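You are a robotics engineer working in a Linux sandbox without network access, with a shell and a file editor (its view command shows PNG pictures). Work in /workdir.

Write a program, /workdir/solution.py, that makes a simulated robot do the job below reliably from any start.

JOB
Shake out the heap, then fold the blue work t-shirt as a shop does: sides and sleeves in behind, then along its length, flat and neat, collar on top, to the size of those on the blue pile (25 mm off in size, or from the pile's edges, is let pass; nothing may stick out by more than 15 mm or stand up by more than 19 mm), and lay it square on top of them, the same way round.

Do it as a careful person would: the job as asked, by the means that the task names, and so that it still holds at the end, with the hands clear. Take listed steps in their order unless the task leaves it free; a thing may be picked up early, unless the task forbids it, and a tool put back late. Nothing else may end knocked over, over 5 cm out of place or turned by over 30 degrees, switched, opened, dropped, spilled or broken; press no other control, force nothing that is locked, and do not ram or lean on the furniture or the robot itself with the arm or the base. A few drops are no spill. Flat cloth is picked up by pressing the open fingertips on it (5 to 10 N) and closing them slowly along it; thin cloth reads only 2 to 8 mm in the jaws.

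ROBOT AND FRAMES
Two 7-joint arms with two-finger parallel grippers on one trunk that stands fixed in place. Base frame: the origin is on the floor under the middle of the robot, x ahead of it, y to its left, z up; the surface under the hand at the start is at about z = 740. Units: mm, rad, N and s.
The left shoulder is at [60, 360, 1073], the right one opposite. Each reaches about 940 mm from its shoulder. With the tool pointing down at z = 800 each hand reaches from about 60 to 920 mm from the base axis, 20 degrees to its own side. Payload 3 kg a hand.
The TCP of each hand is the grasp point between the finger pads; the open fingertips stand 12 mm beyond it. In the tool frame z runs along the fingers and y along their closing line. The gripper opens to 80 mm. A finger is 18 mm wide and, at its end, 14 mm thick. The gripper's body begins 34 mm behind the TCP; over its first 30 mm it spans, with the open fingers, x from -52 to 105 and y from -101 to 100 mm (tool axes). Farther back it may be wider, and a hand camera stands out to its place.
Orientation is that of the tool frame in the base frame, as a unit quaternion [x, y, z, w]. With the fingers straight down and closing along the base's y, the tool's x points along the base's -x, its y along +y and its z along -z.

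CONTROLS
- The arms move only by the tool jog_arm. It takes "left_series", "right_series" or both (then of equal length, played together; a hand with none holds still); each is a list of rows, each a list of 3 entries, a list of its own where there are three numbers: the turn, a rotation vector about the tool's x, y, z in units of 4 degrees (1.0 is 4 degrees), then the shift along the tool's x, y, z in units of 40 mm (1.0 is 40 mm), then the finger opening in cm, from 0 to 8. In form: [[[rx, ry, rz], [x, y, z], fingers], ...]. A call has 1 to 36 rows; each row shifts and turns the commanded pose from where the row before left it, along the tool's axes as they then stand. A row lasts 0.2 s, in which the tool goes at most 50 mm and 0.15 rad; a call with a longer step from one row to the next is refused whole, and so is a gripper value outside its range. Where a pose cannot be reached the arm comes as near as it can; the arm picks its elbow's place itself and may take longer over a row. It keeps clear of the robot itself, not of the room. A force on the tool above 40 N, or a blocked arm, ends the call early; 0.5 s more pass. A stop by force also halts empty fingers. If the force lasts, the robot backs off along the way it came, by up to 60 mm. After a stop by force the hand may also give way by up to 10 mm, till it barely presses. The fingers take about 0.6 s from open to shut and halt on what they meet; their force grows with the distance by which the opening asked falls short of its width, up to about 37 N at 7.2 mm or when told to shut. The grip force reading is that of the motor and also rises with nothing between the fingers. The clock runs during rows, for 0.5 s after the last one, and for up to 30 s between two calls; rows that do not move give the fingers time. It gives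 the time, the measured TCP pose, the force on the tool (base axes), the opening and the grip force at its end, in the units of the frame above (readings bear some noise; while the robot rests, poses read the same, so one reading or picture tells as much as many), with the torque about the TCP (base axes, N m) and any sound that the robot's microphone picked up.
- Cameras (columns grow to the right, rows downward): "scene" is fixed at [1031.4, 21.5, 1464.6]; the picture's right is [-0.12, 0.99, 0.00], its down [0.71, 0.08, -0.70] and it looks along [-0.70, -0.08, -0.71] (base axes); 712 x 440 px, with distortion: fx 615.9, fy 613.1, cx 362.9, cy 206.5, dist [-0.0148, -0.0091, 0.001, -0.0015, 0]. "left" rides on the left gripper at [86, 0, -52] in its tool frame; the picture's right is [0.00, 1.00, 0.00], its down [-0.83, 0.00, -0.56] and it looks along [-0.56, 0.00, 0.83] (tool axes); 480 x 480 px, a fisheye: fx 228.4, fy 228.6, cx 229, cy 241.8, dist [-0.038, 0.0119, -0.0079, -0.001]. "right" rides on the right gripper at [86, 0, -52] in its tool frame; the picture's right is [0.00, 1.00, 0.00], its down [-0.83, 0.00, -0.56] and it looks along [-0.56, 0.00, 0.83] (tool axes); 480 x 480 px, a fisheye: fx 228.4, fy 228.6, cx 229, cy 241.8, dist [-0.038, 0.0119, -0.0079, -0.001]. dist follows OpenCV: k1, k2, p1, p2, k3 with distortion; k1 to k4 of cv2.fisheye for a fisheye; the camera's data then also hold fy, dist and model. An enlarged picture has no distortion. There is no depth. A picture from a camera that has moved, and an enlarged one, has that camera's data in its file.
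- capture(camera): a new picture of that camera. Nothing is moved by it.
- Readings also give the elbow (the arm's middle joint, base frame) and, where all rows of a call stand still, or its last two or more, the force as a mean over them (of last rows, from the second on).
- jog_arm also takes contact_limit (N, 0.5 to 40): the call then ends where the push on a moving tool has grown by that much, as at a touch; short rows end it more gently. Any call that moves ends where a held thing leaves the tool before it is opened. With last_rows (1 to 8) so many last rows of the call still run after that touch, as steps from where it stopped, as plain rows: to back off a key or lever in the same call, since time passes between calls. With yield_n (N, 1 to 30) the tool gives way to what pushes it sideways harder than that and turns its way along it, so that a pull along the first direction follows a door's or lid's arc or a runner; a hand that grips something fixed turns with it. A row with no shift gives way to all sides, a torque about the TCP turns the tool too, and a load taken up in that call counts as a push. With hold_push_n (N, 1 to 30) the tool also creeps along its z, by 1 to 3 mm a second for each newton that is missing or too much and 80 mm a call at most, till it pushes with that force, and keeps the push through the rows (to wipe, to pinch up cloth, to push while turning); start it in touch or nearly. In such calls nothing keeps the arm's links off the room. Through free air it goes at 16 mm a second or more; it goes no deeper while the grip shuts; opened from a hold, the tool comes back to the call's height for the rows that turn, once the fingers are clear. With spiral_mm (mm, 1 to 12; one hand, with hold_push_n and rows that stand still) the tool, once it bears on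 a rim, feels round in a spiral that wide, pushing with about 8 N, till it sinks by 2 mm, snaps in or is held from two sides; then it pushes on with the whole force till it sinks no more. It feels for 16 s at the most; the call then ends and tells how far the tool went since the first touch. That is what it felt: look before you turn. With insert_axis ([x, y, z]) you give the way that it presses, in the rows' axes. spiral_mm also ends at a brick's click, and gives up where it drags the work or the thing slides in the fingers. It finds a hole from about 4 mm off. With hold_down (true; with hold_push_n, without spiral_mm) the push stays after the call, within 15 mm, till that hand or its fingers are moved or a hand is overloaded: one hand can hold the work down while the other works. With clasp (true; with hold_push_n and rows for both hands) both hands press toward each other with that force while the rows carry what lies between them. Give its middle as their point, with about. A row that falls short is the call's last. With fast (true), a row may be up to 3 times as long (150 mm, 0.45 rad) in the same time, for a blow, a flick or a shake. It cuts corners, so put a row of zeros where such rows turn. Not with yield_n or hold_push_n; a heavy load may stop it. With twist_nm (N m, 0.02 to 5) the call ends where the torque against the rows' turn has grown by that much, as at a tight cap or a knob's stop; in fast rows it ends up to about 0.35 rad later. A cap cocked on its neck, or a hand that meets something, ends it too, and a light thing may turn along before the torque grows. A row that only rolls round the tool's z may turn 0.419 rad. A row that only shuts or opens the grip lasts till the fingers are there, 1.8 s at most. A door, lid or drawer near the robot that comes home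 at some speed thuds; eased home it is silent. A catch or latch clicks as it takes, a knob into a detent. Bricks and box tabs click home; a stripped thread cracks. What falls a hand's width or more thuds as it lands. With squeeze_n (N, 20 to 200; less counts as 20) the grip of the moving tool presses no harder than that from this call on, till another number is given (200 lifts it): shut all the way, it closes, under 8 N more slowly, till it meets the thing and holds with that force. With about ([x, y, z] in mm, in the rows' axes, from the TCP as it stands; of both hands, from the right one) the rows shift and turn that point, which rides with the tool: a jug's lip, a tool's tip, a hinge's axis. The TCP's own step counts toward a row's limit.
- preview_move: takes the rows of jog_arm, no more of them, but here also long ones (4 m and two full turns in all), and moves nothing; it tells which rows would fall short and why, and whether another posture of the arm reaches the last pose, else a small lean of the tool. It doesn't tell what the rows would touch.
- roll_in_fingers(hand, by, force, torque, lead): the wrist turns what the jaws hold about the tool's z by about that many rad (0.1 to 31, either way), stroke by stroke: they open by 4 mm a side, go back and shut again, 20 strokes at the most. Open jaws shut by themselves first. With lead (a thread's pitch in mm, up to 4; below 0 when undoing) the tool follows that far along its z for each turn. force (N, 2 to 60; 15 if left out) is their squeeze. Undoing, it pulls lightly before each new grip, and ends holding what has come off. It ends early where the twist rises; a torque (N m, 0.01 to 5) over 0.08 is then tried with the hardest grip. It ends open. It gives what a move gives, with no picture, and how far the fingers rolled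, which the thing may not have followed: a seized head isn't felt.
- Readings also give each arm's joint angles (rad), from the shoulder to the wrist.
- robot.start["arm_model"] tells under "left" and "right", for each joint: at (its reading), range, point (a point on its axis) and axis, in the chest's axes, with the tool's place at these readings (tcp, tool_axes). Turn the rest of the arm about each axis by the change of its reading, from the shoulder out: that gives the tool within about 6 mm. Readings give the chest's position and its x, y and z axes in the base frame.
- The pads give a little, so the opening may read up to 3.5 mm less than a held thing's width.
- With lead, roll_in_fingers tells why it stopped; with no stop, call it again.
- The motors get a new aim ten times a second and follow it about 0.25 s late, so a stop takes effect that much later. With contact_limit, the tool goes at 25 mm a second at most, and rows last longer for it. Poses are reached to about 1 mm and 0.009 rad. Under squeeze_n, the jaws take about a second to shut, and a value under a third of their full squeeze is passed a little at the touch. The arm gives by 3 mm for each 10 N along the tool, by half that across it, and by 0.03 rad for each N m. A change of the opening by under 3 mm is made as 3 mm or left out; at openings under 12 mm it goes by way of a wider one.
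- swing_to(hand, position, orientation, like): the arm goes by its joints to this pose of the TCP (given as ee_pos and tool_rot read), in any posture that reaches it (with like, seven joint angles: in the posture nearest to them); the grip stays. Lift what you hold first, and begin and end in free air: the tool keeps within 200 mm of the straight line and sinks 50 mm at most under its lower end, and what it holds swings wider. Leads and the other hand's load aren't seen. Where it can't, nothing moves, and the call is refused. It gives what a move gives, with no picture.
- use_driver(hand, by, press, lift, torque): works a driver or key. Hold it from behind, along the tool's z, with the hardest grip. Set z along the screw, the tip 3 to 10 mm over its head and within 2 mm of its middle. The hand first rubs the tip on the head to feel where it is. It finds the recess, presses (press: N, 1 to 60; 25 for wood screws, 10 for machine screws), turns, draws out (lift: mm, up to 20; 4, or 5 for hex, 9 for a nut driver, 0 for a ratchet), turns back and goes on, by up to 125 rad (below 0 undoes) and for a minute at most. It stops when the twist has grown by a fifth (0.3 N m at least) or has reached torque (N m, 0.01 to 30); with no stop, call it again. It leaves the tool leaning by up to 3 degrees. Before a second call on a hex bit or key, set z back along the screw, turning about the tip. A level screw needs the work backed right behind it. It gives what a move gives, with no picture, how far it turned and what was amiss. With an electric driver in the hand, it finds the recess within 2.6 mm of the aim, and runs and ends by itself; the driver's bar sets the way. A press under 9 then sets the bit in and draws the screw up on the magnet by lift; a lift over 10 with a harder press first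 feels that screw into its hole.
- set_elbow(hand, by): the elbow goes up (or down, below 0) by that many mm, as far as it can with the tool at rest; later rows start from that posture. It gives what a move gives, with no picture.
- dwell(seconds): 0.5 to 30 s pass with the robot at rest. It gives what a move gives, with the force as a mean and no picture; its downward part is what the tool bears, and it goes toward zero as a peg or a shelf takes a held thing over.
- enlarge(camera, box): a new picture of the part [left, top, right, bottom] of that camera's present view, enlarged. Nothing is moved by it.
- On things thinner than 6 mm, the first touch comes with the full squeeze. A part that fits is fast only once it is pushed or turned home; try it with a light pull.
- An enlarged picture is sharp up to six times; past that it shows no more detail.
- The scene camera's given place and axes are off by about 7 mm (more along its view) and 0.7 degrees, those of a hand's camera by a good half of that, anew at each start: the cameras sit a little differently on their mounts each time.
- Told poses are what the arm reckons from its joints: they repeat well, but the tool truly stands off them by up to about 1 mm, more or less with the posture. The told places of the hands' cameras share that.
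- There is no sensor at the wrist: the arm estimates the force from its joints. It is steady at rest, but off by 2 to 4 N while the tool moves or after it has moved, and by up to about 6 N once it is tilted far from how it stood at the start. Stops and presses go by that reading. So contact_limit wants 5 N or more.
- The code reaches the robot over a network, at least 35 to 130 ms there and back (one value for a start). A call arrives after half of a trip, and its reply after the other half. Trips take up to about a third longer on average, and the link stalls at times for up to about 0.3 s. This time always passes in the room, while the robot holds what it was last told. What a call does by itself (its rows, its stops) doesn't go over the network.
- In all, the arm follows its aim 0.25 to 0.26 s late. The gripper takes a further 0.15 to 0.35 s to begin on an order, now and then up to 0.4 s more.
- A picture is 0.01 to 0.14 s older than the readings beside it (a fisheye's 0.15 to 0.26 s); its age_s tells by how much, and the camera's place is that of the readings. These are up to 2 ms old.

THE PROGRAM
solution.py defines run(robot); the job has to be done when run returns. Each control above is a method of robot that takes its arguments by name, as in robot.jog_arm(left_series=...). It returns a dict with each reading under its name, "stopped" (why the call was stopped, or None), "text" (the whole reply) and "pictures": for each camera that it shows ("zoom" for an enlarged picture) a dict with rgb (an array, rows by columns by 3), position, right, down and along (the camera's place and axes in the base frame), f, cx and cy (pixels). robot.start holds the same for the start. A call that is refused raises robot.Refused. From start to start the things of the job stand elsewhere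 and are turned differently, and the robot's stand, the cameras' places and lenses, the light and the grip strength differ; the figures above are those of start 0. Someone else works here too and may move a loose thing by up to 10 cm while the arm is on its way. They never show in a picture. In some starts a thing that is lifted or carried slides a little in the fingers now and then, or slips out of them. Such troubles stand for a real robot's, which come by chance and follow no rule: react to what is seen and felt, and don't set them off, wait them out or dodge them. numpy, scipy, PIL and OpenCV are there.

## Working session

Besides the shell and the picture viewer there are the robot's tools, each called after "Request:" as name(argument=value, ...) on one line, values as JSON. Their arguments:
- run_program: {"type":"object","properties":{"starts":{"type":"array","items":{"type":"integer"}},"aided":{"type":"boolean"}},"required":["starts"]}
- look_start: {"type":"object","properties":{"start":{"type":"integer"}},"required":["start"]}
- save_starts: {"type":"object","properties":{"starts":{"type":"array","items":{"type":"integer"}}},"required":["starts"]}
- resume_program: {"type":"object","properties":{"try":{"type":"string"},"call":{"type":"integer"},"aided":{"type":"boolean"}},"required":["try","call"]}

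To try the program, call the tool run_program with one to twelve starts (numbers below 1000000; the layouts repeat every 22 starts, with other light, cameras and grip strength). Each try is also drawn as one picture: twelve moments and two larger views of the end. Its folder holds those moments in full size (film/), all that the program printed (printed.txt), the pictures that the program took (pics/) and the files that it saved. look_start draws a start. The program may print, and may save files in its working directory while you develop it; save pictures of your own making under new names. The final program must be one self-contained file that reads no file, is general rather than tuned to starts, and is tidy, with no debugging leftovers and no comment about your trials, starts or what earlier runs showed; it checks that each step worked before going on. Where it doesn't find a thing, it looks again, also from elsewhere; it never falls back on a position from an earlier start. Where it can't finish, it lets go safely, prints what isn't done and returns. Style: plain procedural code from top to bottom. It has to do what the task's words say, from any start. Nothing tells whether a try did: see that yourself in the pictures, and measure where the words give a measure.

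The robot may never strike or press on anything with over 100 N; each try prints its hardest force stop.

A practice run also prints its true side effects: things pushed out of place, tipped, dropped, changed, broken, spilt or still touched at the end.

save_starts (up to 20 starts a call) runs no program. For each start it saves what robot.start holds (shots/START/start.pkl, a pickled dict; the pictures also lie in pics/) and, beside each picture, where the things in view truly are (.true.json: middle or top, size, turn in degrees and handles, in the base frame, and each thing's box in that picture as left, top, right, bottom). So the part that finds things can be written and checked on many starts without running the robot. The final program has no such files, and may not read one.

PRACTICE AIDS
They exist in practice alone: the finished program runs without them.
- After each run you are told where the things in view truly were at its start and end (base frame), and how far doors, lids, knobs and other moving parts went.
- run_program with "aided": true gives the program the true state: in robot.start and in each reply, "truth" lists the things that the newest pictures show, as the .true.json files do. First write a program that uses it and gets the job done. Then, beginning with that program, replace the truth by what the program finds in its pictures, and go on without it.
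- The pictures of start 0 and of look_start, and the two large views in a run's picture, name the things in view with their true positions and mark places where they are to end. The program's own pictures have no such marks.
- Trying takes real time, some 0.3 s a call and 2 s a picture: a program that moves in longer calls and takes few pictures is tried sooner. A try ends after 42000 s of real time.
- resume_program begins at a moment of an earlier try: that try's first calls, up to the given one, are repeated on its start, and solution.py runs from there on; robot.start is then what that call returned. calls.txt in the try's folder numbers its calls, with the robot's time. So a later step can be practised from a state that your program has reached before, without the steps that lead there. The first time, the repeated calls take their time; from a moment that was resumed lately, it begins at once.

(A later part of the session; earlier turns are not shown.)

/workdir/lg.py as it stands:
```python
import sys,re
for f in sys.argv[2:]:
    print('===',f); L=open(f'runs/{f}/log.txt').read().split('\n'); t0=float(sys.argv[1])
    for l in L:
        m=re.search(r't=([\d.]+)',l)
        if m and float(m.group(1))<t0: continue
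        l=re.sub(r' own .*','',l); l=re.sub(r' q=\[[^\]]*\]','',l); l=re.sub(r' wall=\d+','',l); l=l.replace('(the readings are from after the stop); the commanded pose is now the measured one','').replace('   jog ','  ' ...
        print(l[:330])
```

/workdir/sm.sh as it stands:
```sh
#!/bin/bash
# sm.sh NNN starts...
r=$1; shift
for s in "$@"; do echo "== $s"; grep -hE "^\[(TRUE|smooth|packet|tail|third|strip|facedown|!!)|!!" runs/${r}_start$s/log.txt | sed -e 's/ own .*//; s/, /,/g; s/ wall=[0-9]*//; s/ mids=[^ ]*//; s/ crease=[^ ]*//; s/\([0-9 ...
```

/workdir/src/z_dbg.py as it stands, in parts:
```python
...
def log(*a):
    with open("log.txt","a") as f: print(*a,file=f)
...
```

Request:
run_program(starts=[8,6,5,4,11,7,3], aided=true)

```text
start 8: the program ran to its end; ended at 950 s after 413 calls; force stops 0; side effects: none; picture: runs/038_start8/film.png
truly, at the start (base frame, mm): blue work t-shirt middle [673.0, 89.0, 784.0], its own corners (two of the hem, then the upper outer ends) [[627.0, 173.0, 744.0], [695.0, 87.0, 742.0], [523.0, 111.0, 752.0], [701.0, 176.0, 741.0]], the middle of its top edge [689.0, -25.0, 744.0], 12% lying open
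truly, at the end (base frame, mm): blue work t-shirt middle [628.0, -625.0, 798.0], its own corners (two of the hem, then the upper outer ends) [[790.0, -566.0, 793.0], [787.0, -734.0, 797.0], [624.0, -642.0, 792.0], [665.0, -682.0, 800.0]], the middle of its top edge [784.0, -637.0, 793.0], 27% lying open; folded blue t-shirt middle [638.0, -622.0, 777.0], turned -96.0 degrees; folded blue t-shirt middle [654.0, -624.0, 757.0], turned -99.0 degrees; shirt board middle [644.0, -619.0, 744.0], turned -97.0 degrees
Setback: injected at open
Setback: stopped in row 17 (right hand): the held thing left the tool; the commanded pose is now the measured one
Setback: the shirt was not taken by an end
Setback: the shirt was not taken by an end
Setback: no shoulder came to lie flat
Setback: no shoulder came to lie flat
Setback: the shirt did not come to lie open
Setback: no shoulder came to lie flat
Setback: no shoulder came to lie flat

start 6: the program ran to its end; ended at 322 s after 131 calls; force stops 0; side effects: tee shirt is still touched; picture: runs/038_start6/film.png
truly, at the start (base frame, mm): blue work t-shirt middle [607.0, -18.0, 784.0], its own corners (two of the hem, then the upper outer ends) [[615.0, 77.0, 744.0], [624.0, -32.0, 742.0], [494.0, 84.0, 752.0], [678.0, 39.0, 741.0]], the middle of its top edge [556.0, -122.0, 744.0], 12% lying open
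truly, at the end (base frame, mm): blue work t-shirt middle [500.0, 105.0, 822.0], its own corners (two of the hem, then the upper outer ends) [[433.0, 298.0, 1086.0], [581.0, 303.0, 1075.0], [457.0, -31.0, 758.0], [561.0, -33.0, 745.0]], the middle of its top edge [491.0, -161.0, 742.0], 40% lying open
Setback: injected at span
Setback: no shoulder came to lie flat

start 5: the program ran to its end; ended at 553 s after 243 calls; force stops 0; side effects: none; picture: runs/038_start5/film.png
truly, at the start (base frame, mm): blue work t-shirt middle [496.0, 8.0, 784.0], its own corners (two of the hem, then the upper outer ends) [[475.0, 101.0, 744.0], [517.0, 0.0, 742.0], [358.0, 71.0, 752.0], [547.0, 84.0, 741.0]], the middle of its top edge [479.0, -106.0, 744.0], 12% lying open
truly, at the end (base frame, mm): blue work t-shirt middle [462.0, -677.0, 798.0], its own corners (two of the hem, then the upper outer ends) [[612.0, -645.0, 796.0], [592.0, -773.0, 802.0], [496.0, -638.0, 796.0], [478.0, -736.0, 802.0]], the middle of its top edge [626.0, -666.0, 789.0], 26% lying open; folded blue t-shirt middle [468.0, -671.0, 777.0], turned -90.0 degrees; folded blue t-shirt middle [485.0, -668.0, 757.0], turned -92.0 degrees; shirt board middle [474.0, -667.0, 744.0], turned -91.0 degrees
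Setback: injected at strip
Setback: no shoulder came to lie flat

start 4: the program ran to its end; ended at 853 s after 386 calls; force stops 1, the hardest at 43 N; side effects: none; picture: runs/038_start4/film.png
truly, at the start (base frame, mm): blue work t-shirt middle [607.0, -131.0, 784.0], its own corners (two of the hem, then the upper outer ends) [[598.0, -37.0, 744.0], [627.0, -142.0, 742.0], [478.0, -53.0, 752.0], [667.0, -62.0, 741.0]], the middle of its top edge [577.0, -243.0, 744.0], 12% lying open
truly, at the end (base frame, mm): blue work t-shirt middle [676.0, -376.0, 772.0], its own corners (two of the hem, then the upper outer ends) [[742.0, -472.0, 809.0], [762.0, -297.0, 760.0], [529.0, -250.0, 750.0], [601.0, -321.0, 787.0]], the middle of its top edge [641.0, -231.0, 788.0], 18% lying open; folded blue t-shirt middle [569.0, -873.0, 777.0], turned -98.0 degrees; folded blue t-shirt middle [584.0, -873.0, 757.0], turned -101.0 degrees; shirt board middle [576.0, -870.0, 744.0], turned -100.0 degrees
Setback: injected at lifted
Setback: the shirt is not in view
Setback: the shirt was not taken by an end
Setback: no shoulder came to lie flat
Setback: the shirt is not in view
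Setback: the shirt is not in view
Setback: the board did not go where it was pushed
Setback: the shirt is not in view
Not done: the shirt does not lie neatly folded on the pile; the shirt is not in view

start 11: the program ran to its end; ended at 701 s after 336 calls; force stops 2, the hardest at 40 N; side effects: tee shirt is still touched; picture: runs/038_start11/film.png
truly, at the start (base frame, mm): blue work t-shirt middle [519.0, -59.0, 784.0], its own corners (two of the hem, then the upper outer ends) [[538.0, 34.0, 744.0], [534.0, -75.0, 742.0], [418.0, 54.0, 752.0], [596.0, -10.0, 741.0]], the middle of its top edge [457.0, -157.0, 744.0], 12% lying open
truly, at the end (base frame, mm): blue work t-shirt middle [463.0, 107.0, 822.0], its own corners (two of the hem, then the upper outer ends) [[405.0, 304.0, 1080.0], [507.0, 289.0, 1081.0], [414.0, -26.0, 760.0], [535.0, -40.0, 746.0]], the middle of its top edge [457.0, -159.0, 742.0], 37% lying open
Setback: injected at smooth
Setback: no shoulder came to lie flat
Setback: no shoulder came to lie flat

start 7: the program ran to its end; ended at 802 s after 336 calls; force stops 0; side effects: none; picture: runs/038_start7/film.png
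truly, at the start (base frame, mm): blue work t-shirt middle [611.0, 59.0, 784.0], its own corners (two of the hem, then the upper outer ends) [[607.0, 154.0, 744.0], [630.0, 47.0, 742.0], [486.0, 144.0, 752.0], [674.0, 124.0, 741.0]], the middle of its top edge [574.0, -51.0, 744.0], 12% lying open
truly, at the end (base frame, mm): blue work t-shirt middle [448.0, 1.0, 754.0], its own corners (two of the hem, then the upper outer ends) [[676.0, -208.0, 743.0], [360.0, -378.0, 742.0], [621.0, 18.0, 744.0], [472.0, 302.0, 719.0]], the middle of its top edge [358.0, 234.0, 742.0], 42% lying open; folded blue t-shirt middle [565.0, -692.0, 777.0], turned -92.0 degrees; folded blue t-shirt middle [581.0, -690.0, 757.0], turned -94.0 degrees; shirt board middle [571.0, -688.0, 744.0], turned -93.0 degrees
Setback: injected at hang
Setback: the shirt is not in view
Setback: the shirt is not in view
Setback: no shoulder came to lie flat
Setback: no shoulder came to lie flat
Setback: the near side was not folded in straight
Setback: no shoulder came to lie flat
Setback: the shirt was not taken by an end
Setback: the shirt was not taken by an end
Setback: no shoulder came to lie flat
Setback: no shoulder came to lie flat
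Setback: no shoulder came to lie flat
Setback: no shoulder came to lie flat
Not done: the shirt does not lie neatly folded on the pile; no shoulder came to lie flat

start 3: the program ran to its end; ended at 899 s after 390 calls; force stops 1, the hardest at 40 N; side effects: none; picture: runs/038_start3/film.png
truly, at the start (base frame, mm): blue work t-shirt middle [585.0, 31.0, 784.0], its own corners (two of the hem, then the upper outer ends) [[567.0, 124.0, 744.0], [605.0, 22.0, 742.0], [449.0, 98.0, 752.0], [638.0, 105.0, 741.0]], the middle of its top edge [564.0, -83.0, 744.0], 12% lying open
truly, at the end (base frame, mm): blue work t-shirt middle [507.0, -730.0, 797.0], its own corners (two of the hem, then the upper outer ends) [[670.0, -710.0, 791.0], [686.0, -806.0, 793.0], [545.0, -684.0, 799.0], [526.0, -799.0, 800.0]], the middle of its top edge [671.0, -736.0, 791.0], 28% lying open; folded blue t-shirt middle [509.0, -731.0, 777.0], turned -96.0 degrees; folded blue t-shirt middle [525.0, -734.0, 757.0], turned -98.0 degrees; shirt board middle [516.0, -728.0, 744.0], turned -97.0 degrees
Setback: injected at facedown
Setback: no shoulder came to lie flat
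Setback: the shirt is not in view
Setback: no shoulder came to lie flat
Setback: the shirt did not come to lie open
Setback: no shoulder came to lie flat
Setback: no shoulder came to lie flat
```

```bash
cd /workdir && ./sm.sh 038 8 6 5 4 11 7 3 | cut -c1-190
```

```text
== 8
[tail] t=39.2 end=[627,32] out=[-0,1]
[third] t=61.0 fit=[170,209,-45] miss=6.7
[!! setback injected at open setback] t=91.0
   jog t=125.5 rows=30 | r [555,37,1623] err=[5,-107,81] 8.9deg F=[2,4,0] w=0.0 !! stopped in row 17 (right hand): the held thing left the tool; the commanded pose is now the measured one
[!! setback stopped in row 17 (right hand): the held thing left the tool; the commanded pose is now the measured one setback] t=125.5
[tail] t=159.6 end=[533,-69] out=[-0,1]
[!! setback the shirt was not taken by an end setback] t=159.6
[tail] t=206.6 end=[656,-55] out=[0,0]
[!! setback the shirt was not taken by an end setback] t=206.6
[tail] t=254.2 end=[656,0] out=[0,0]
[third] t=275.7 fit=[137,373,-49] miss=15.3
[!! setback no shoulder came to lie flat setback] t=277.1
[tail] t=319.3 end=[604,36] out=[0,1]
[third] t=337.1 fit=[313,402,-73] miss=16.0
[!! setback no shoulder came to lie flat setback] t=338.8
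[tail] t=374.2 end=[466,26] out=[-0,1]
[third] t=397.0 fit=[198,221,-44] miss=8.6
[!! setback the shirt did not come to lie open setback] t=434.8
[tail] t=477.1 end=[616,-25] out=[-0,1]
[third] t=497.9 fit=[221,485,-69] miss=17.5
[!! setback no shoulder came to lie flat setback] t=499.3
[tail] t=542.5 end=[515,42] out=[0,1]
[third] t=564.1 fit=[421,404,-77] miss=18.6
[!! setback no shoulder came to lie flat setback] t=565.5
[tail] t=607.1 end=[565,52] out=[0,1]
[third] t=630.0 fit=[211,193,-43] miss=4.2
[facedown] t=696.9 fit=[471,228,-83] miss=3.4 hemwidth=346.3 armpit=355.1 up=-91.2
[strip] t=722.6 widths=[280,280,276,270,274,274,282,286] length=671.0 up=-90.8
[packet] t=796.7 size=[351,287] widths=[297,290,288,288,286,280,276,278] up=-88.8
[smooth] t=837.5 base=47.0 top=40.0 median=22.0 shorts=[2,3] shift=[-3,15] box=[-168,-148,176,144]
[TRUE] t=837.5 top=46.0 centre=[-9,-4] corners=[[-166,141],[-145,-141],[173,-127],[149,138]] hem/cuffs=[[146,72],[157,-94],[-10,-23],[36,-56]] neck=[145,-1]
[smooth] t=883.8 base=47.0 top=34.0 median=20.0 shorts=[2,5] shift=[-4,16] box=[-170,-150,178,146]
[TRUE] t=883.8 top=37.0 centre=[-9,-4] corners=[[-167,141],[-150,-141],[173,-129],[149,139]] hem/cuffs=[[146,72],[161,-95],[-11,-22],[34,-57]] neck=[146,1]
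[smooth] t=926.0 base=47.0 top=32.0 median=20.0 shorts=[2,6] shift=[-4,15] box=[-168,-150,178,146]
[TRUE] t=926.0 top=34.0 centre=[-9,-4] corners=[[-167,141],[-150,-141],[172,-129],[149,139]] hem/cuffs=[[146,72],[161,-96],[-12,-21],[34,-57]] neck=[146,1]
[TRUE] t=946.1 top=35.0 centre=[-10,-4] corners=[[-150,-140],[172,-130],[148,138],[-167,141]] hem/cuffs=[[145,72],[160,-96],[-12,-21],[33,-57]] neck=[147,0]
== 6
[tail] t=36.6 end=[586,-67] out=[-0,1]
[third] t=58.9 fit=[122,113,-45] miss=6.3
[!! setback injected at span setback] t=75.4
[tail] t=121.4 end=[498,-79] out=[-0,0]
[third] t=142.8 fit=[692,285,-121] miss=11.3
[!! setback no shoulder came to lie flat setback] t=144.5
[tail] t=185.8 end=[515,-51] out=[0,0]
[third] t=204.0 fit=[157,90,-42] miss=3.4
[facedown] t=286.4 fit=[489,96,-90] miss=6.4 hemwidth=369.1 armpit=361.3 up=-91.6
[strip] t=309.1 widths=[278,280,286,282,286,284,286,280] length=679.7 up=-91.5
== 5
[tail] t=36.2 end=[515,-23] out=[-0,1]
[third] t=52.5 fit=[59,189,-45] miss=4.8
[facedown] t=139.3 fit=[444,188,-90] miss=5.9 hemwidth=384.6 armpit=367.5 up=-89.9
[strip] t=160.9 widths=[272,274,276,278,272,274,280,280] length=686.2 up=-90.7
[!! setback injected at strip setback] t=160.9
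[tail] t=202.1 end=[498,-57] out=[0,1]
[third] t=223.3 fit=[321,475,-93] miss=11.0
[!! setback no shoulder came to lie flat setback] t=224.8
[tail] t=262.3 end=[411,-5] out=[-0,1]
[third] t=284.0 fit=[97,180,-45] miss=5.0
[facedown] t=344.5 fit=[450,192,-90] miss=3.3 hemwidth=370.4 armpit=366.6 up=-89.5
[strip] t=369.1 widths=[276,278,278,278,270,272,280,284] length=688.7 up=-90.4
[packet] t=442.4 size=[365,283] widths=[284,284,282,280,282,284,282,284] up=-92.2
[smooth] t=483.9 base=45.0 top=40.0 median=22.0 shorts=[1,-2] shift=[0,10] box=[-166,-142,176,140]
[TRUE] t=483.9 top=46.0 centre=[-6,-6] corners=[[-149,127],[-155,-143],[163,-126],[155,127]] hem/cuffs=[[144,25],[124,-101],[29,33],[9,-64]] neck=[159,3]
[smooth] t=528.3 base=45.0 top=26.0 median=20.0 shorts=[-0,-0] shift=[0,9] box=[-168,-146,168,136]
[TRUE] t=528.3 top=33.0 centre=[-6,-6] corners=[[-149,128],[-154,-142],[163,-128],[149,135]] hem/cuffs=[[144,25],[124,-103],[29,33],[10,-65]] neck=[158,4]
[TRUE] t=549.0 top=33.0 centre=[-6,-6] corners=[[-150,127],[-153,-143],[164,-127],[148,136]] hem/cuffs=[[144,26],[124,-102],[28,33],[10,-65]] neck=[158,5]
== 4
[tail] t=39.8 end=[563,-157] out=[0,1]
[third] t=57.5 fit=[142,29,-46] miss=5.3
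[facedown] t=140.1 fit=[488,12,-92] miss=4.4 hemwidth=367.1 armpit=346.6 up=-90.1
[strip] t=165.0 widths=[258,258,266,272,266,268,270,274] length=682.3 up=-91.1
   jog t=213.6 rows=24 | r [536,-626,753] err=[0,12,-3] 0.6deg F=[1,1,0] w=79.8 !! stopped in row 24 (right hand): the force on the tool passed its limit at 43 N (the readings are from after
[packet] t=230.6 size=[323,274] widths=[274,272,276,274,272,272,276,278] up=-90.4
[!! setback injected at lifted setback] t=243.7
   jog t=324.1 rows=0 | r [825,-85,760] err=[6,-3,-11] 0.5deg F=[2,0,2] w=12.6 !! stopped in row 10 (right hand): the held thing left the tool; the commanded pose is now the measured one
[!! setback the shirt is not in view setback] t=341.6
[tail] t=383.0 end=[585,-275] out=[-0,0]
[!! setback the shirt was not taken by an end setback] t=383.0
[tail] t=427.3 end=[565,-177] out=[-0,1]
[third] t=448.2 fit=[272,197,-76] miss=15.7
[!! setback no shoulder came to lie flat setback] t=450.1
[!! setback the shirt is not in view setback] t=489.6
[!! setback the shirt is not in view setback] t=536.5
[tail] t=582.4 end=[553,-231] out=[0,1]
[third] t=604.4 fit=[173,-21,-47] miss=5.2
[facedown] t=670.7 fit=[461,15,-88] miss=4.3 hemwidth=365.5 armpit=341.7 up=-89.0
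[strip] t=689.5 widths=[258,260,266,270,262,264,268,268] length=680.3 up=-89.9
   jog t=698.2 rows=0 | r [388,19,756] err=[1,-1,-4] 0.3deg F=[2,0,2] w=13.2 | l [604,11,756] err=[-1,-3,-5] 0.7deg F=[-1,1,3] w=11.8 !! stopped in row 6 (right hand): the held thing left th
[!! setback the board did not go where it was pushed setback] t=743.0
   jog t=763.3 rows=0 | r [398,-171,760] err=[1,1,-11] 0.4deg F=[0,0,2] w=13.0 !! stopped in row 10 (right hand): the held thing left the tool; the commanded pose is now the measured one
[!! setback the shirt is not in view setback] t=833.6
== 11
[tail] t=30.7 end=[541,-79] out=[-0,1]
[third] t=51.7 fit=[69,124,-44] miss=6.7
[facedown] t=137.8 fit=[438,101,-90] miss=4.3 hemwidth=376.9 armpit=365.3 up=-90.2
[strip] t=157.1 widths=[274,274,276,278,274,274,276,276] length=681.7 up=-90.9
   jog t=208.1 rows=22 | r [506,-574,761] err=[0,-16,4] 1.0deg F=[1,-2,0] w=80.0 !! stopped in row 20 (right hand): the force on the tool passed its limit at 40 N (the readings are from afte
   jog t=220.0 rows=10 | r [523,-533,761] err=[-2,22,4] 0.5deg F=[0,-1,1] w=80.0 !! stopped in row 10 (right hand): the force on the tool passed its limit at 40 N (the readings are from afte
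   jog t=238.9 rows=1 | r [523,-568,761] err=[0,0,5] 0.4deg F=[0,0,0] w=80.0 !! stopped in row 1 (right hand): the force on the tool changed by as much as was asked; the commanded pose now l
[packet] t=255.9 size=[354,283] widths=[282,284,282,284,282,284,284,278] up=-90.4
[smooth] t=296.3 base=47.0 top=36.0 median=22.0 shorts=[1,-0] shift=[-0,13] box=[-166,-146,174,148]
[!! setback injected at smooth setback] t=296.3
[!! clearing] t=315.7 top=38.0
   jog t=322.8 rows=0 | r [480,-467,810] err=[1,1,-12] 0.6deg F=[0,0,4] w=14.7 !! stopped in row 10 (right hand): the held thing left the tool; the commanded pose is now the measured one
[tail] t=431.6 end=[572,-79] out=[0,1]
   jog t=437.7 rows=0 | l [568,-99,759] err=[1,-1,-2] 0.2deg F=[-3,0,2] w=11.7 !! stopped in row 7 (left hand): the held thing left the tool; the commanded pose is now the measured one
[third] t=450.0 fit=[234,293,-78] miss=15.4
[!! setback no shoulder came to lie flat setback] t=452.6
[tail] t=503.1 end=[455,-61] out=[-0,1]
[third] t=523.6 fit=[45,-204,-7] miss=8.7
[!! setback no shoulder came to lie flat setback] t=525.7
[tail] t=565.6 end=[454,-93] out=[0,1]
[third] t=581.4 fit=[40,130,-38] miss=5.2
[facedown] t=668.3 fit=[430,107,-89] miss=4.8 hemwidth=374.4 armpit=363.1 up=-90.1
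[strip] t=687.8 widths=[270,270,272,278,276,272,272,270] length=681.1 up=-90.3
   jog t=695.4 rows=0 | r [335,110,756] err=[3,-1,-4] 0.4deg F=[1,-1,0] w=11.3 | l [558,102,758] err=[-2,-2,-3] 0.5deg F=[-2,1,2] w=12.2 !! stopped in row 6 (right hand): the held thing left
== 7
[!! setback injected at hang setback] t=34.4
[!! setback the shirt is not in view setback] t=70.2
[!! setback the shirt is not in view setback] t=121.4
[tail] t=168.5 end=[506,-3] out=[-0,1]
[third] t=190.0 fit=[113,430,-65] miss=16.3
[!! setback no shoulder came to lie flat setback] t=191.3
[tail] t=230.8 end=[522,46] out=[-0,1]
[third] t=253.3 fit=[359,425,-84] miss=14.2
[!! setback no shoulder came to lie flat setback] t=254.9
[tail] t=293.2 end=[490,58] out=[-0,1]
[third] t=315.4 fit=[150,202,-43] miss=2.6
[facedown] t=381.4 fit=[453,206,-90] miss=12.4 hemwidth=359.3 armpit=345.8 up=-90.3
[!! setback the near side was not folded in straight setback] t=381.4
[tail] t=419.9 end=[490,-39] out=[0,1]
[third] t=441.6 fit=[129,138,-21] miss=14.6
[!! setback no shoulder came to lie flat setback] t=442.9
[tail] t=483.3 end=[536,-57] out=[0,0]
[!! setback the shirt was not taken by an end setback] t=483.3
[tail] t=533.0 end=[496,-61] out=[-0,0]
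[!! setback the shirt was not taken by an end setback] t=533.0
[tail] t=579.2 end=[508,22] out=[-0,1]
   jog t=584.6 rows=0 | l [515,2,758] err=[1,-1,-3] 0.1deg F=[0,1,3] w=11.4 !! stopped in row 7 (left hand): the held thing left the tool; the commanded pose is now the measured one
[third] t=598.2 fit=[165,346,-73] miss=13.2
[!! setback no shoulder came to lie flat setback] t=599.6
[tail] t=640.3 end=[474,50] out=[0,1]
[third] t=663.6 fit=[85,4,-26] miss=11.3
[!! setback no shoulder came to lie flat setback] t=665.5
[tail] t=699.7 end=[554,-41] out=[-0,1]
[third] t=721.8 fit=[105,193,-27] miss=18.3
[!! setback no shoulder came to lie flat setback] t=723.9
[tail] t=764.1 end=[555,8] out=[0,1]
[third] t=786.8 fit=[358,349,-87] miss=14.3
[!! setback no shoulder came to lie flat setback] t=788.8
== 3
[tail] t=35.5 end=[531,-7] out=[0,1]
[third] t=53.0 fit=[82,176,-46] miss=4.7
[facedown] t=136.0 fit=[430,154,-89] miss=6.2 hemwidth=365.0 armpit=363.9 up=-92.4
[!! setback injected at facedown setback] t=136.0
[tail] t=172.1 end=[522,-29] out=[-0,0]
[third] t=188.2 fit=[148,377,-67] miss=19.7
[!! setback no shoulder came to lie flat setback] t=189.6
[!! setback the shirt is not in view setback] t=231.6
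   jog t=267.1 rows=0 | r [475,-117,752] err=[-1,-2,-19] 0.1deg F=[0,1,0] w=3.8 !! stopped in row 11 (right hand): the force on the tool passed its limit at 40 N (the readings are from after
[tail] t=278.1 end=[456,-1] out=[-0,0]
[third] t=299.4 fit=[14,122,-34] miss=5.5
[!! setback no shoulder came to lie flat setback] t=301.1
[tail] t=342.0 end=[597,-47] out=[0,1]
[third] t=362.8 fit=[23,151,-37] miss=6.3
[!! setback the shirt did not come to lie open setback] t=399.3
[tail] t=438.9 end=[615,-81] out=[0,1]
[third] t=459.6 fit=[7,170,-38] miss=5.7
[!! setback no shoulder came to lie flat setback] t=461.1
[tail] t=502.2 end=[502,-35] out=[-0,1]
[third] t=523.3 fit=[8,170,-37] miss=6.2
[!! setback no shoulder came to lie flat setback] t=524.9
[tail] t=570.6 end=[547,2] out=[0,1]
[third] t=591.7 fit=[81,140,-42] miss=3.8
[facedown] t=655.1 fit=[436,167,-89] miss=3.9 hemwidth=347.9 armpit=366.1 up=-91.8
[strip] t=676.5 widths=[268,280,278,276,280,276,278,278] length=683.9 up=-91.4
   jog t=684.2 rows=0 | r [349,168,758] err=[3,-1,-2] 0.5deg F=[0,2,5] w=10.9 | l [571,164,757] err=[-1,-2,-4] 0.3deg F=[0,1,2] w=10.9 !! stopped in row 6 (right hand): the held thing left t
[packet] t=747.3 size=[349,281] widths=[288,288,286,284,278,276,276,276] up=-88.0
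[smooth] t=792.8 base=49.0 top=34.0 median=24.0 shorts=[-2,3] shift=[-1,17] box=[-166,-146,180,146]
[TRUE] t=792.8 top=45.0 centre=[-2,0] corners=[[-164,135],[-139,-151],[185,-115],[162,146]] hem/cuffs=[[159,38],[178,-61],[31,51],[24,-65]] neck=[159,9]
[smooth] t=832.8 base=49.0 top=30.0 median=20.0 shorts=[-1,3] shift=[-1,16] box=[-166,-146,182,148]
[TRUE] t=832.8 top=36.0 centre=[-2,0] corners=[[-162,134],[-137,-150],[185,-118],[163,146]] hem/cuffs=[[159,38],[182,-57],[31,51],[24,-66]] neck=[162,11]
[smooth] t=873.4 base=49.0 top=24.0 median=20.0 shorts=[-3,3] shift=[-0,14] box=[-166,-146,182,148]
[TRUE] t=873.4 top=30.0 centre=[-2,0] corners=[[-162,134],[-139,-149],[186,-121],[163,146]] hem/cuffs=[[158,37],[183,-57],[31,51],[24,-66]] neck=[162,11]
[TRUE] t=894.9 top=30.0 centre=[-2,1] corners=[[-139,-149],[185,-119],[162,148],[-163,133]] hem/cuffs=[[158,38],[184,-56],[31,51],[24,-66]] neck=[162,12]
```

```bash
cd /workdir && for s in 4 11; do echo == $s; awk '/^\[ends/{n++} n==1' runs/038_start$s/log.txt | sed -n '1,/^\[pushed/p' | sed 's/ own .*//; s/, /,/g; s/ w=[0-9.]*//g; s/(the readings.*//' | cut -c1-260; done
```

```text
== 4
[ends] t=194.3 wall=1603 left=[390.9,-162.0] right=[604.9,-156.0]
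   jog t=196.5 rows=4 | l [479,301,1081] err=[-1,1,-1] 0.8deg F=[0,0,-1] q=[-0.7,-0.6,0.8,2.4,0.4,1.2,-0.2] 
   jog t=200.4 rows=0 | r [599,-845,1089] err=[0,0,0] 0.0deg F=[1,0,-2] q=[-0.6,0.7,-0.2,1.0,-0.0,1.6,-0.7] 
   jog t=201.6 rows=3 | r [598,-845,1089] err=[0,0,0] 0.4deg F=[0,0,-1] q=[-0.6,0.7,-0.2,1.0,-0.0,1.5,-0.7] 
[pile] t=201.6 wall=1609 centre=[544.4,-861.9] yaw=1.1 size=[338.8,270.1] true=[([550,-863,777],1.0),([567,-857,757],-1.0),([556,-859,744],0.0)]
   jog t=202.8 rows=3 | r [598,-845,1089] err=[0,0,0] 0.2deg F=[0,-1,-1] q=[-0.6,0.7,-0.2,1.0,-0.0,1.5,-0.7] 
[pile] t=202.8 wall=1610 centre=[544.7,-862.6] yaw=1.4 size=[337.7,270.1] true=[([550,-863,777],1.0),([567,-857,757],-1.0),([556,-859,744],0.0)]
   jog t=204.7 rows=6 | r [430,-1056,910] err=[1,-1,1] 0.5deg F=[1,0,-1] q=[-1.1,1.0,0.1,1.0,-0.0,1.2,-2.7] 
   jog t=206.2 rows=4 | r [430,-1057,769] err=[0,-1,-1] 0.6deg F=[1,0,-1] q=[-1.1,1.2,0.1,1.0,-0.1,0.9,-2.7] 
   jog t=208.1 rows=1 | r [429,-1057,756] err=[0,-1,0] 0.5deg F=[1,0,0] q=[-1.1,1.2,0.1,1.0,-0.1,0.9,-2.7] 
   jog t=213.6 rows=24 | r [536,-626,753] err=[0,12,-3] 0.6deg F=[1,1,0] q=[-0.7,0.6,0.2,2.2,-0.1,0.4,-2.2] !! stopped in row 24 (right hand): the force on the tool passed its limit at 43 N 
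   jog t=214.9 rows=3 | r [536,-625,929] err=[0,1,0] 0.3deg F=[1,-1,-1] q=[-0.8,0.2,0.2,2.2,-0.0,0.8,-2.3] 
   jog t=217.2 rows=9 | r [573,-447,1089] err=[0,0,0] 0.2deg F=[1,0,-1] q=[-0.5,0.0,0.3,2.0,-0.0,1.4,-0.1] 
[pile] t=217.2 wall=1624 centre=[524.4,-447.4] yaw=11.2 size=[339.2,270.4] true=[([531,-446,777],11.0),([544,-432,757],8.0),([536,-441,744],10.0)]
[pushed] t=217.2 wall=1624 off=[24.7,-1.3] yaw=11.2 home_yaw=1.1
== 11
[ends] t=191.7 wall=1621 left=[328.8,-86.0] right=[542.7,-88.1]
   jog t=194.7 rows=3 | l [481,300,1080] err=[1,0,-2] 0.4deg F=[-1,0,-2] q=[-0.7,-0.5,0.8,2.4,0.4,1.2,-0.2] 
   jog t=196.4 rows=6 | r [591,-784,1090] err=[-1,1,1] 0.3deg F=[0,-2,1] q=[-0.6,0.5,-0.1,1.2,-0.1,1.5,-0.6] 
[pile] t=196.4 wall=1624 centre=[521.0,-785.3] yaw=3.6 size=[348.5,276.9] true=[([523,-785,777],4.0),([539,-776,757],1.0),([530,-780,744],3.0)]
   jog t=197.7 rows=3 | r [594,-785,1088] err=[1,0,-1] 0.3deg F=[-1,-1,0] q=[-0.6,0.6,-0.0,1.2,-0.1,1.6,-0.6] 
[pile] t=197.7 wall=1626 centre=[519.8,-785.2] yaw=3.4 size=[347.5,276.5] true=[([523,-785,777],4.0),([539,-776,757],1.0),([530,-780,744],3.0)]
   jog t=200.5 rows=7 | r [528,-975,908] err=[2,0,0] 0.4deg F=[-2,-1,-1] q=[-1.1,1.0,0.2,1.0,-0.2,1.2,-2.5] 
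   jog t=202.6 rows=4 | r [524,-975,770] err=[-2,0,0] 0.4deg F=[1,0,0] q=[-1.0,1.2,0.2,1.0,-0.2,1.0,-2.5] 
   jog t=203.6 rows=1 | r [524,-975,757] err=[-2,0,1] 0.6deg F=[-1,1,1] q=[-1.0,1.2,0.2,1.0,-0.2,1.0,-2.5] 
   jog t=208.1 rows=22 | r [506,-574,761] err=[0,-16,4] 1.0deg F=[1,-2,0] q=[-0.8,0.5,0.3,2.3,-0.2,0.3,-2.0] !! stopped in row 20 (right hand): the force on the tool passed its limit at 40 N 
   jog t=209.2 rows=3 | r [506,-574,928] err=[0,-1,-1] 0.1deg F=[-1,-1,-2] q=[-0.9,0.1,0.4,2.4,0.0,0.7,-2.1] 
   jog t=211.7 rows=9 | r [560,-364,1091] err=[0,0,2] 0.1deg F=[1,0,-2] q=[-0.7,-0.0,0.7,2.0,0.0,1.4,-0.0] 
   jog t=212.9 rows=3 | r [568,-422,1088] err=[0,0,-1] 0.2deg F=[-1,0,-3] q=[-0.7,0.0,0.6,2.0,-0.0,1.4,-0.1] 
[pile] t=212.9 wall=1641 centre=[496.5,-422.3] yaw=6.5 size=[347.8,275.0] true=[([500,-420,777],6.0),([512,-414,757],5.0),([512,-484,744],5.0)]
   jog t=215.0 rows=7 | r [517,-611,909] err=[-1,0,0] 0.2deg F=[-1,1,2] q=[-1.0,0.2,0.5,2.3,-0.1,0.7,-2.2] 
   jog t=216.3 rows=4 | r [518,-611,771] err=[0,0,1] 0.6deg F=[0,1,1] q=[-0.9,0.5,0.3,2.2,-0.3,0.4,-2.0] 
   jog t=217.4 rows=1 | r [518,-611,761] err=[0,0,5] 0.8deg F=[-2,2,8] q=[-0.9,0.6,0.3,2.2,-0.3,0.4,-2.0] 
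   jog t=220.0 rows=10 | r [523,-533,761] err=[-2,22,4] 0.5deg F=[0,-1,1] q=[-0.8,0.5,0.3,2.3,-0.4,0.4,-1.9] !! stopped in row 10 (right hand): the force on the tool passed its limit at 40 N 
   jog t=221.2 rows=3 | r [523,-533,928] err=[0,0,-1] 0.1deg F=[0,0,0] q=[-1.0,0.1,0.6,2.4,0.0,0.7,-2.1] 
   jog t=223.6 rows=9 | r [561,-364,1090] err=[1,0,1] 0.3deg F=[1,-1,-1] q=[-0.8,-0.0,0.8,2.0,0.0,1.4,-0.0] 
[pile] t=223.6 wall=1651 centre=[494.3,-377.6] yaw=8.2 size=[346.7,275.0] true=[([499,-375,777],8.0),([511,-368,757],7.0),([513,-438,744],7.0)]
   jog t=225.6 rows=7 | r [520,-566,908] err=[-1,-1,-1] 0.5deg F=[0,1,1] q=[-1.0,0.2,0.6,2.3,-0.1,0.7,-2.1] 
   jog t=226.9 rows=4 | r [523,-566,770] err=[1,0,0] 0.5deg F=[0,-1,0] q=[-0.9,0.5,0.4,2.3,-0.4,0.4,-1.9] 
   jog t=228.0 rows=1 | r [523,-566,761] err=[1,-1,4] 0.7deg F=[-4,1,11] q=[-0.9,0.6,0.4,2.3,-0.4,0.4,-1.9] 
   jog t=230.7 rows=10 | r [526,-556,761] err=[2,0,4] 0.7deg F=[-1,1,11] q=[-0.8,0.6,0.4,2.3,-0.4,0.4,-1.9] 
   jog t=231.8 rows=3 | r [525,-556,928] err=[1,0,-1] 0.4deg F=[-1,0,0] q=[-1.0,0.1,0.6,2.3,-0.0,0.7,-2.1] 
   jog t=234.2 rows=9 | r [559,-364,1090] err=[-1,0,1] 0.4deg F=[1,0,0] q=[-0.8,-0.1,0.8,2.0,0.0,1.4,-0.0] 
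[pile] t=234.2 wall=1661 centre=[495.4,-379.8] yaw=8.4 size=[347.6,275.2] true=[([499,-377,777],8.0),([511,-370,757],7.0),([514,-441,744],7.0)]
   jog t=236.2 rows=7 | r [522,-568,909] err=[-1,0,0] 0.1deg F=[0,0,1] q=[-1.1,0.2,0.6,2.3,-0.1,0.7,-2.1] 
   jog t=237.6 rows=4 | r [523,-568,770] err=[0,0,0] 0.2deg F=[0,0,0] q=[-0.9,0.5,0.4,2.3,-0.4,0.4,-1.9] 
   jog t=238.9 rows=1 | r [523,-568,761] err=[0,0,5] 0.4deg F=[0,0,0] q=[-0.9,0.6,0.4,2.3,-0.4,0.4,-1.9] !! stopped in row 1 (right hand): the force on the tool changed by as much as was asked; the commanded pose now lies on the row's line,as far along as the 
   jog t=240.0 rows=3 | r [523,-568,929] err=[0,0,0] 0.1deg F=[1,-1,-1] q=[-1.1,0.1,0.7,2.3,-0.0,0.7,-2.1] 
   jog t=242.3 rows=9 | r [568,-380,1090] err=[0,0,1] 0.4deg F=[0,0,0] q=[-0.9,-0.0,0.8,2.0,-0.0,1.4,-0.0] 
[pile] t=242.3 wall=1667 centre=[495.2,-379.6] yaw=8.4 size=[347.8,275.1] true=[([499,-377,777],8.0),([511,-370,757],7.0),([514,-441,744],7.0)]
[pushed] t=242.3 wall=1667 off=[7.9,-15.7] yaw=8.4 home_yaw=3.6
```

```bash
cd /workdir && python3 lg.py 712 038_start4 | sed 's/ own .*//; s/, /,/g; s/ w=[0-9.]*//g' | cut -c1-260 | head -36
```

```text
=== 038_start4
  t=713.1 rows=9 | l [610,-143,776] err=[0,0,0] 0.3deg F=[-1,1,1] | r [397,-135,776] err=[1,0,0] 0.2deg F=[1,0,-2] 
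  t=715.0 rows=4 | l [610,-143,776] err=[0,0,0] 0.3deg F=[0,0,1] | r [397,-135,776] err=[0,0,0] 0.2deg F=[0,0,-2] 
  t=717.4 rows=4 | l [610,-188,866] err=[0,0,0] 0.3deg F=[1,1,-1] | r [396,-180,865] err=[0,0,-1] 0.3deg F=[0,0,-2] 
[folded] t=717.4
  t=718.7 rows=2 | l [610,-128,946] err=[0,0,0] 0.4deg F=[0,1,-2] | r [427,-311,926] err=[0,-1,0] 0.5deg F=[0,-1,-2] 
  t=719.8 rows=3 | r [560,-480,1052] err=[0,0,0] 0.5deg F=[1,0,-2] 
  t=721.2 rows=4 | l [577,-59,1052] err=[1,0,0] 0.3deg F=[-1,1,0] 
[packet] t=721.2 size=[338.1,272.2] widths=[266.2,272.2,272.2,274.6,272.2,271.8,274.5,270.5] mids=[136.1,136.0,134.9,136.7,138.4,135.5,135.6,136.4] up=-91.5
[ends] t=721.2 left=[395.2,-165.9] right=[609.4,-160.1]
  t=722.8 rows=4 | l [479,299,1081] err=[-1,-1,-1] 0.7deg F=[1,0,0] 
  t=726.7 rows=0 | r [604,-846,1089] err=[0,0,0] 0.0deg F=[1,1,0] 
  t=727.8 rows=3 | r [604,-846,1089] err=[0,0,0] 0.3deg F=[0,-1,-2] 
[pile] t=727.8 centre=[554.4,-866.9] yaw=-3.8 size=[338.8,270.1] true=[([559,-868,777],-4.0),([576,-870,757],-6.0),([566,-864,744],-5.0)]
  t=729.1 rows=3 | r [604,-846,1088] err=[0,0,-1] 0.3deg F=[1,-1,-2] 
[pile] t=729.1 centre=[554.4,-867.2] yaw=-3.9 size=[339.1,270.0] true=[([559,-868,777],-4.0),([576,-870,757],-6.0),([566,-864,744],-5.0)]
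  t=731.1 rows=6 | r [421,-1049,908] err=[0,0,0] 0.5deg F=[0,0,-2] 
  t=732.5 rows=4 | r [423,-1049,772] err=[1,0,2] 0.3deg F=[2,0,0] 
  t=733.6 rows=1 | r [423,-1048,757] err=[1,0,1] 0.2deg F=[-1,-1,-1] 
  t=739.1 rows=25 | r [566,-650,755] err=[2,-1,-1] 0.3deg F=[0,1,-1] 
  t=740.5 rows=3 | r [567,-648,928] err=[3,1,-1] 0.2deg F=[0,1,0] 
  t=743.0 rows=10 | r [577,-464,1089] err=[0,0,0] 0.3deg F=[2,-1,-1] 
[pile] t=743.0 centre=[543.4,-454.5] yaw=12.8 size=[338.2,270.2] true=[([550,-453,777],13.0),([562,-440,757],10.0),([555,-447,744],12.0)]
[pushed] t=743.0 off=[40.0,9.5] yaw=12.8 home_yaw=-3.8
[!! setback the board did not go where it was pushed setback] t=743.0
  t=745.0 rows=4 | l [479,300,1082] err=[0,0,0] 0.0deg F=[0,0,0] | r [577,-464,1089] err=[0,0,0] 0.0deg F=[2,-1,-1] 
  t=746.0 rows=2 | l [480,300,1141] err=[1,-1,-1] 0.1deg F=[1,1,-2] | r [577,-464,1148] err=[0,0,0] 0.1deg F=[1,0,-2] 
  t=747.8 rows=4 | l [449,480,1083] err=[-1,0,1] 0.2deg F=[1,0,-1] 
  t=749.4 rows=5 | r [449,-700,1083] err=[-1,0,1] 0.3deg F=[2,1,-2] 
  t=751.0 rows=5 | l [450,480,1052] err=[0,0,0] 0.4deg F=[0,0,0] 
  t=753.3 rows=9 | r [661,-112,1081] err=[4,-2,-1] 0.5deg F=[0,-2,0] 
  t=754.8 rows=4 | r [572,-47,1082] err=[0,0,0] 0.1deg F=[0,0,0] 
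[heap] t=754.8 area=83256.0 end=[380.6,-186.4]
  t=756.3 rows=4 | r [398,-174,913] err=[0,-1,1] 0.3deg F=[1,0,-1] 
[close] t=756.3 off=4.4
  t=758.0 rows=5 | r [398,-172,771] err=[0,0,0] 0.6deg F=[1,-1,-1] 
```

```bash
cd /workdir && python3 - <<'E'
import glob,re
R=[]
for d in sorted(glob.glob('runs/029*')+glob.glob('runs/03[0278]*')):
    L=open(d+'/log.txt').read().split('\n')
    for i,l in enumerate(L):
        m=re.match(r'   jog t=[\d.]+ rows=(\d+) \| r \[(\d+), (-\d+), (7[56]\d)\] err=\[(.*?)\] ([\d.]+)deg F=\[(.*?)\] w=(79|80)',l)
        if m and int(m[1])>12:
            z=[re.search(r'\| r \[\d+, -\d+, (\d+)\] err=\[.*?\] ([\d.]+)deg',L[k]).groups() for k in (i-3,i-1)]
            R.append((int(m[4])-int(z[1][0]),int(z[1][0]),int(m[4]),m[1],m[3],z[0][1],m[6],d[5:]))
import collections
print('start z',sorted(collections.Counter(r[1] for r in R).items())); print('end z',sorted(collections.Counter(r[2] for r in R).items()))
for r in sorted(R)[:5]+sorted(R)[-5:]: print(r)
E
grep -h "^\[pile" runs/038_start11/log.txt | sed 's/ own .*//; s/, /,/g' | cut -c1-200 | tail -5; cat runs/038_start11/calls.txt | head -3; python3 - <<'E'
import pickle
s=pickle.load(open('/workdir/shots/0/start.pkl','rb')); print(s.keys())
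E
```

```text
start z [(754, 1), (755, 14), (756, 36), (757, 8), (758, 1)]
end z [(753, 3), (754, 7), (755, 13), (756, 22), (757, 6), (758, 8), (761, 1)]
(-3, 756, 753, '24', '-626', '0.5', '0.6', '038_start4')
(-2, 755, 753, '23', '-579', '0.3', '0.2', '030_start6')
(-2, 755, 753, '25', '-575', '0.3', '0.6', '037_start15')
(-2, 756, 754, '22', '-488', '0.5', '0.3', '037_start20')
(-2, 756, 754, '22', '-521', '0.6', '0.5', '032_start16')
(2, 756, 758, '22', '-533', '0.2', '0.5', '030_start3')
(2, 756, 758, '22', '-538', '0.3', '0.3', '037_start17')
(2, 756, 758, '22', '-580', '0.2', '0.3', '037_start1')
(2, 756, 758, '22', '-592', '0.2', '0.5', '032_start11')
(4, 757, 761, '22', '-574', '0.4', '1.0', '038_start11')
[pile] t=339.4 wall=2404 centre=[496.3,-379.7] yaw=8.2 size=[346.7,274.9] true=[([499,-377,777],8.0),([511,-370,757],7.0),([514,-441,744],7.0)]
[pile] t=358.8 wall=2418 centre=[527.0,-768.0] yaw=-0.1 size=[348.1,274.0] true=[([530,-766,777],0.0),([545,-768,757],-1.0),([535,-787,744],-1.0)]
[pile] t=373.6 wall=2427 centre=[527.2,-769.7] yaw=-0.3 size=[348.4,274.3] true=[([530,-768,777],-1.0),([545,-771,757],-1.0),([535,-790,744],-1.0)]
[pile] t=387.8 wall=2436 centre=[526.1,-769.8] yaw=-0.3 size=[346.4,274.2] true=[([530,-768,777],-1.0),([545,-771,757],-1.0),([535,-790,744],-1.0)]
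[pile] t=402.1 wall=2445 centre=[527.1,-770.7] yaw=-0.2 size=[348.2,275.9] true=[([530,-768,777],-1.0),([545,-771,757],-1.0),([535,-790,744],-1.0)]
1 1.9 s jog_arm
2 2.0 s capture
3 2.0 s capture
dict_keys(['stopped', 'text', 'time', 'left_ee_pos', 'left_tool_rot', 'left_force', 'left_ft_torque', 'left_grip_width', 'left_grip_force', 'left_joint angles', 'left_elbow', 'right_ee_pos', 'right_tool_rot', 'right_force', 'right_ft_torque', 'right_grip_width', 'right_grip_force', 'right_joint angles', 'right_elbow', 'chest position', 'chest axes', 'pictures', 'arm_model'])
```

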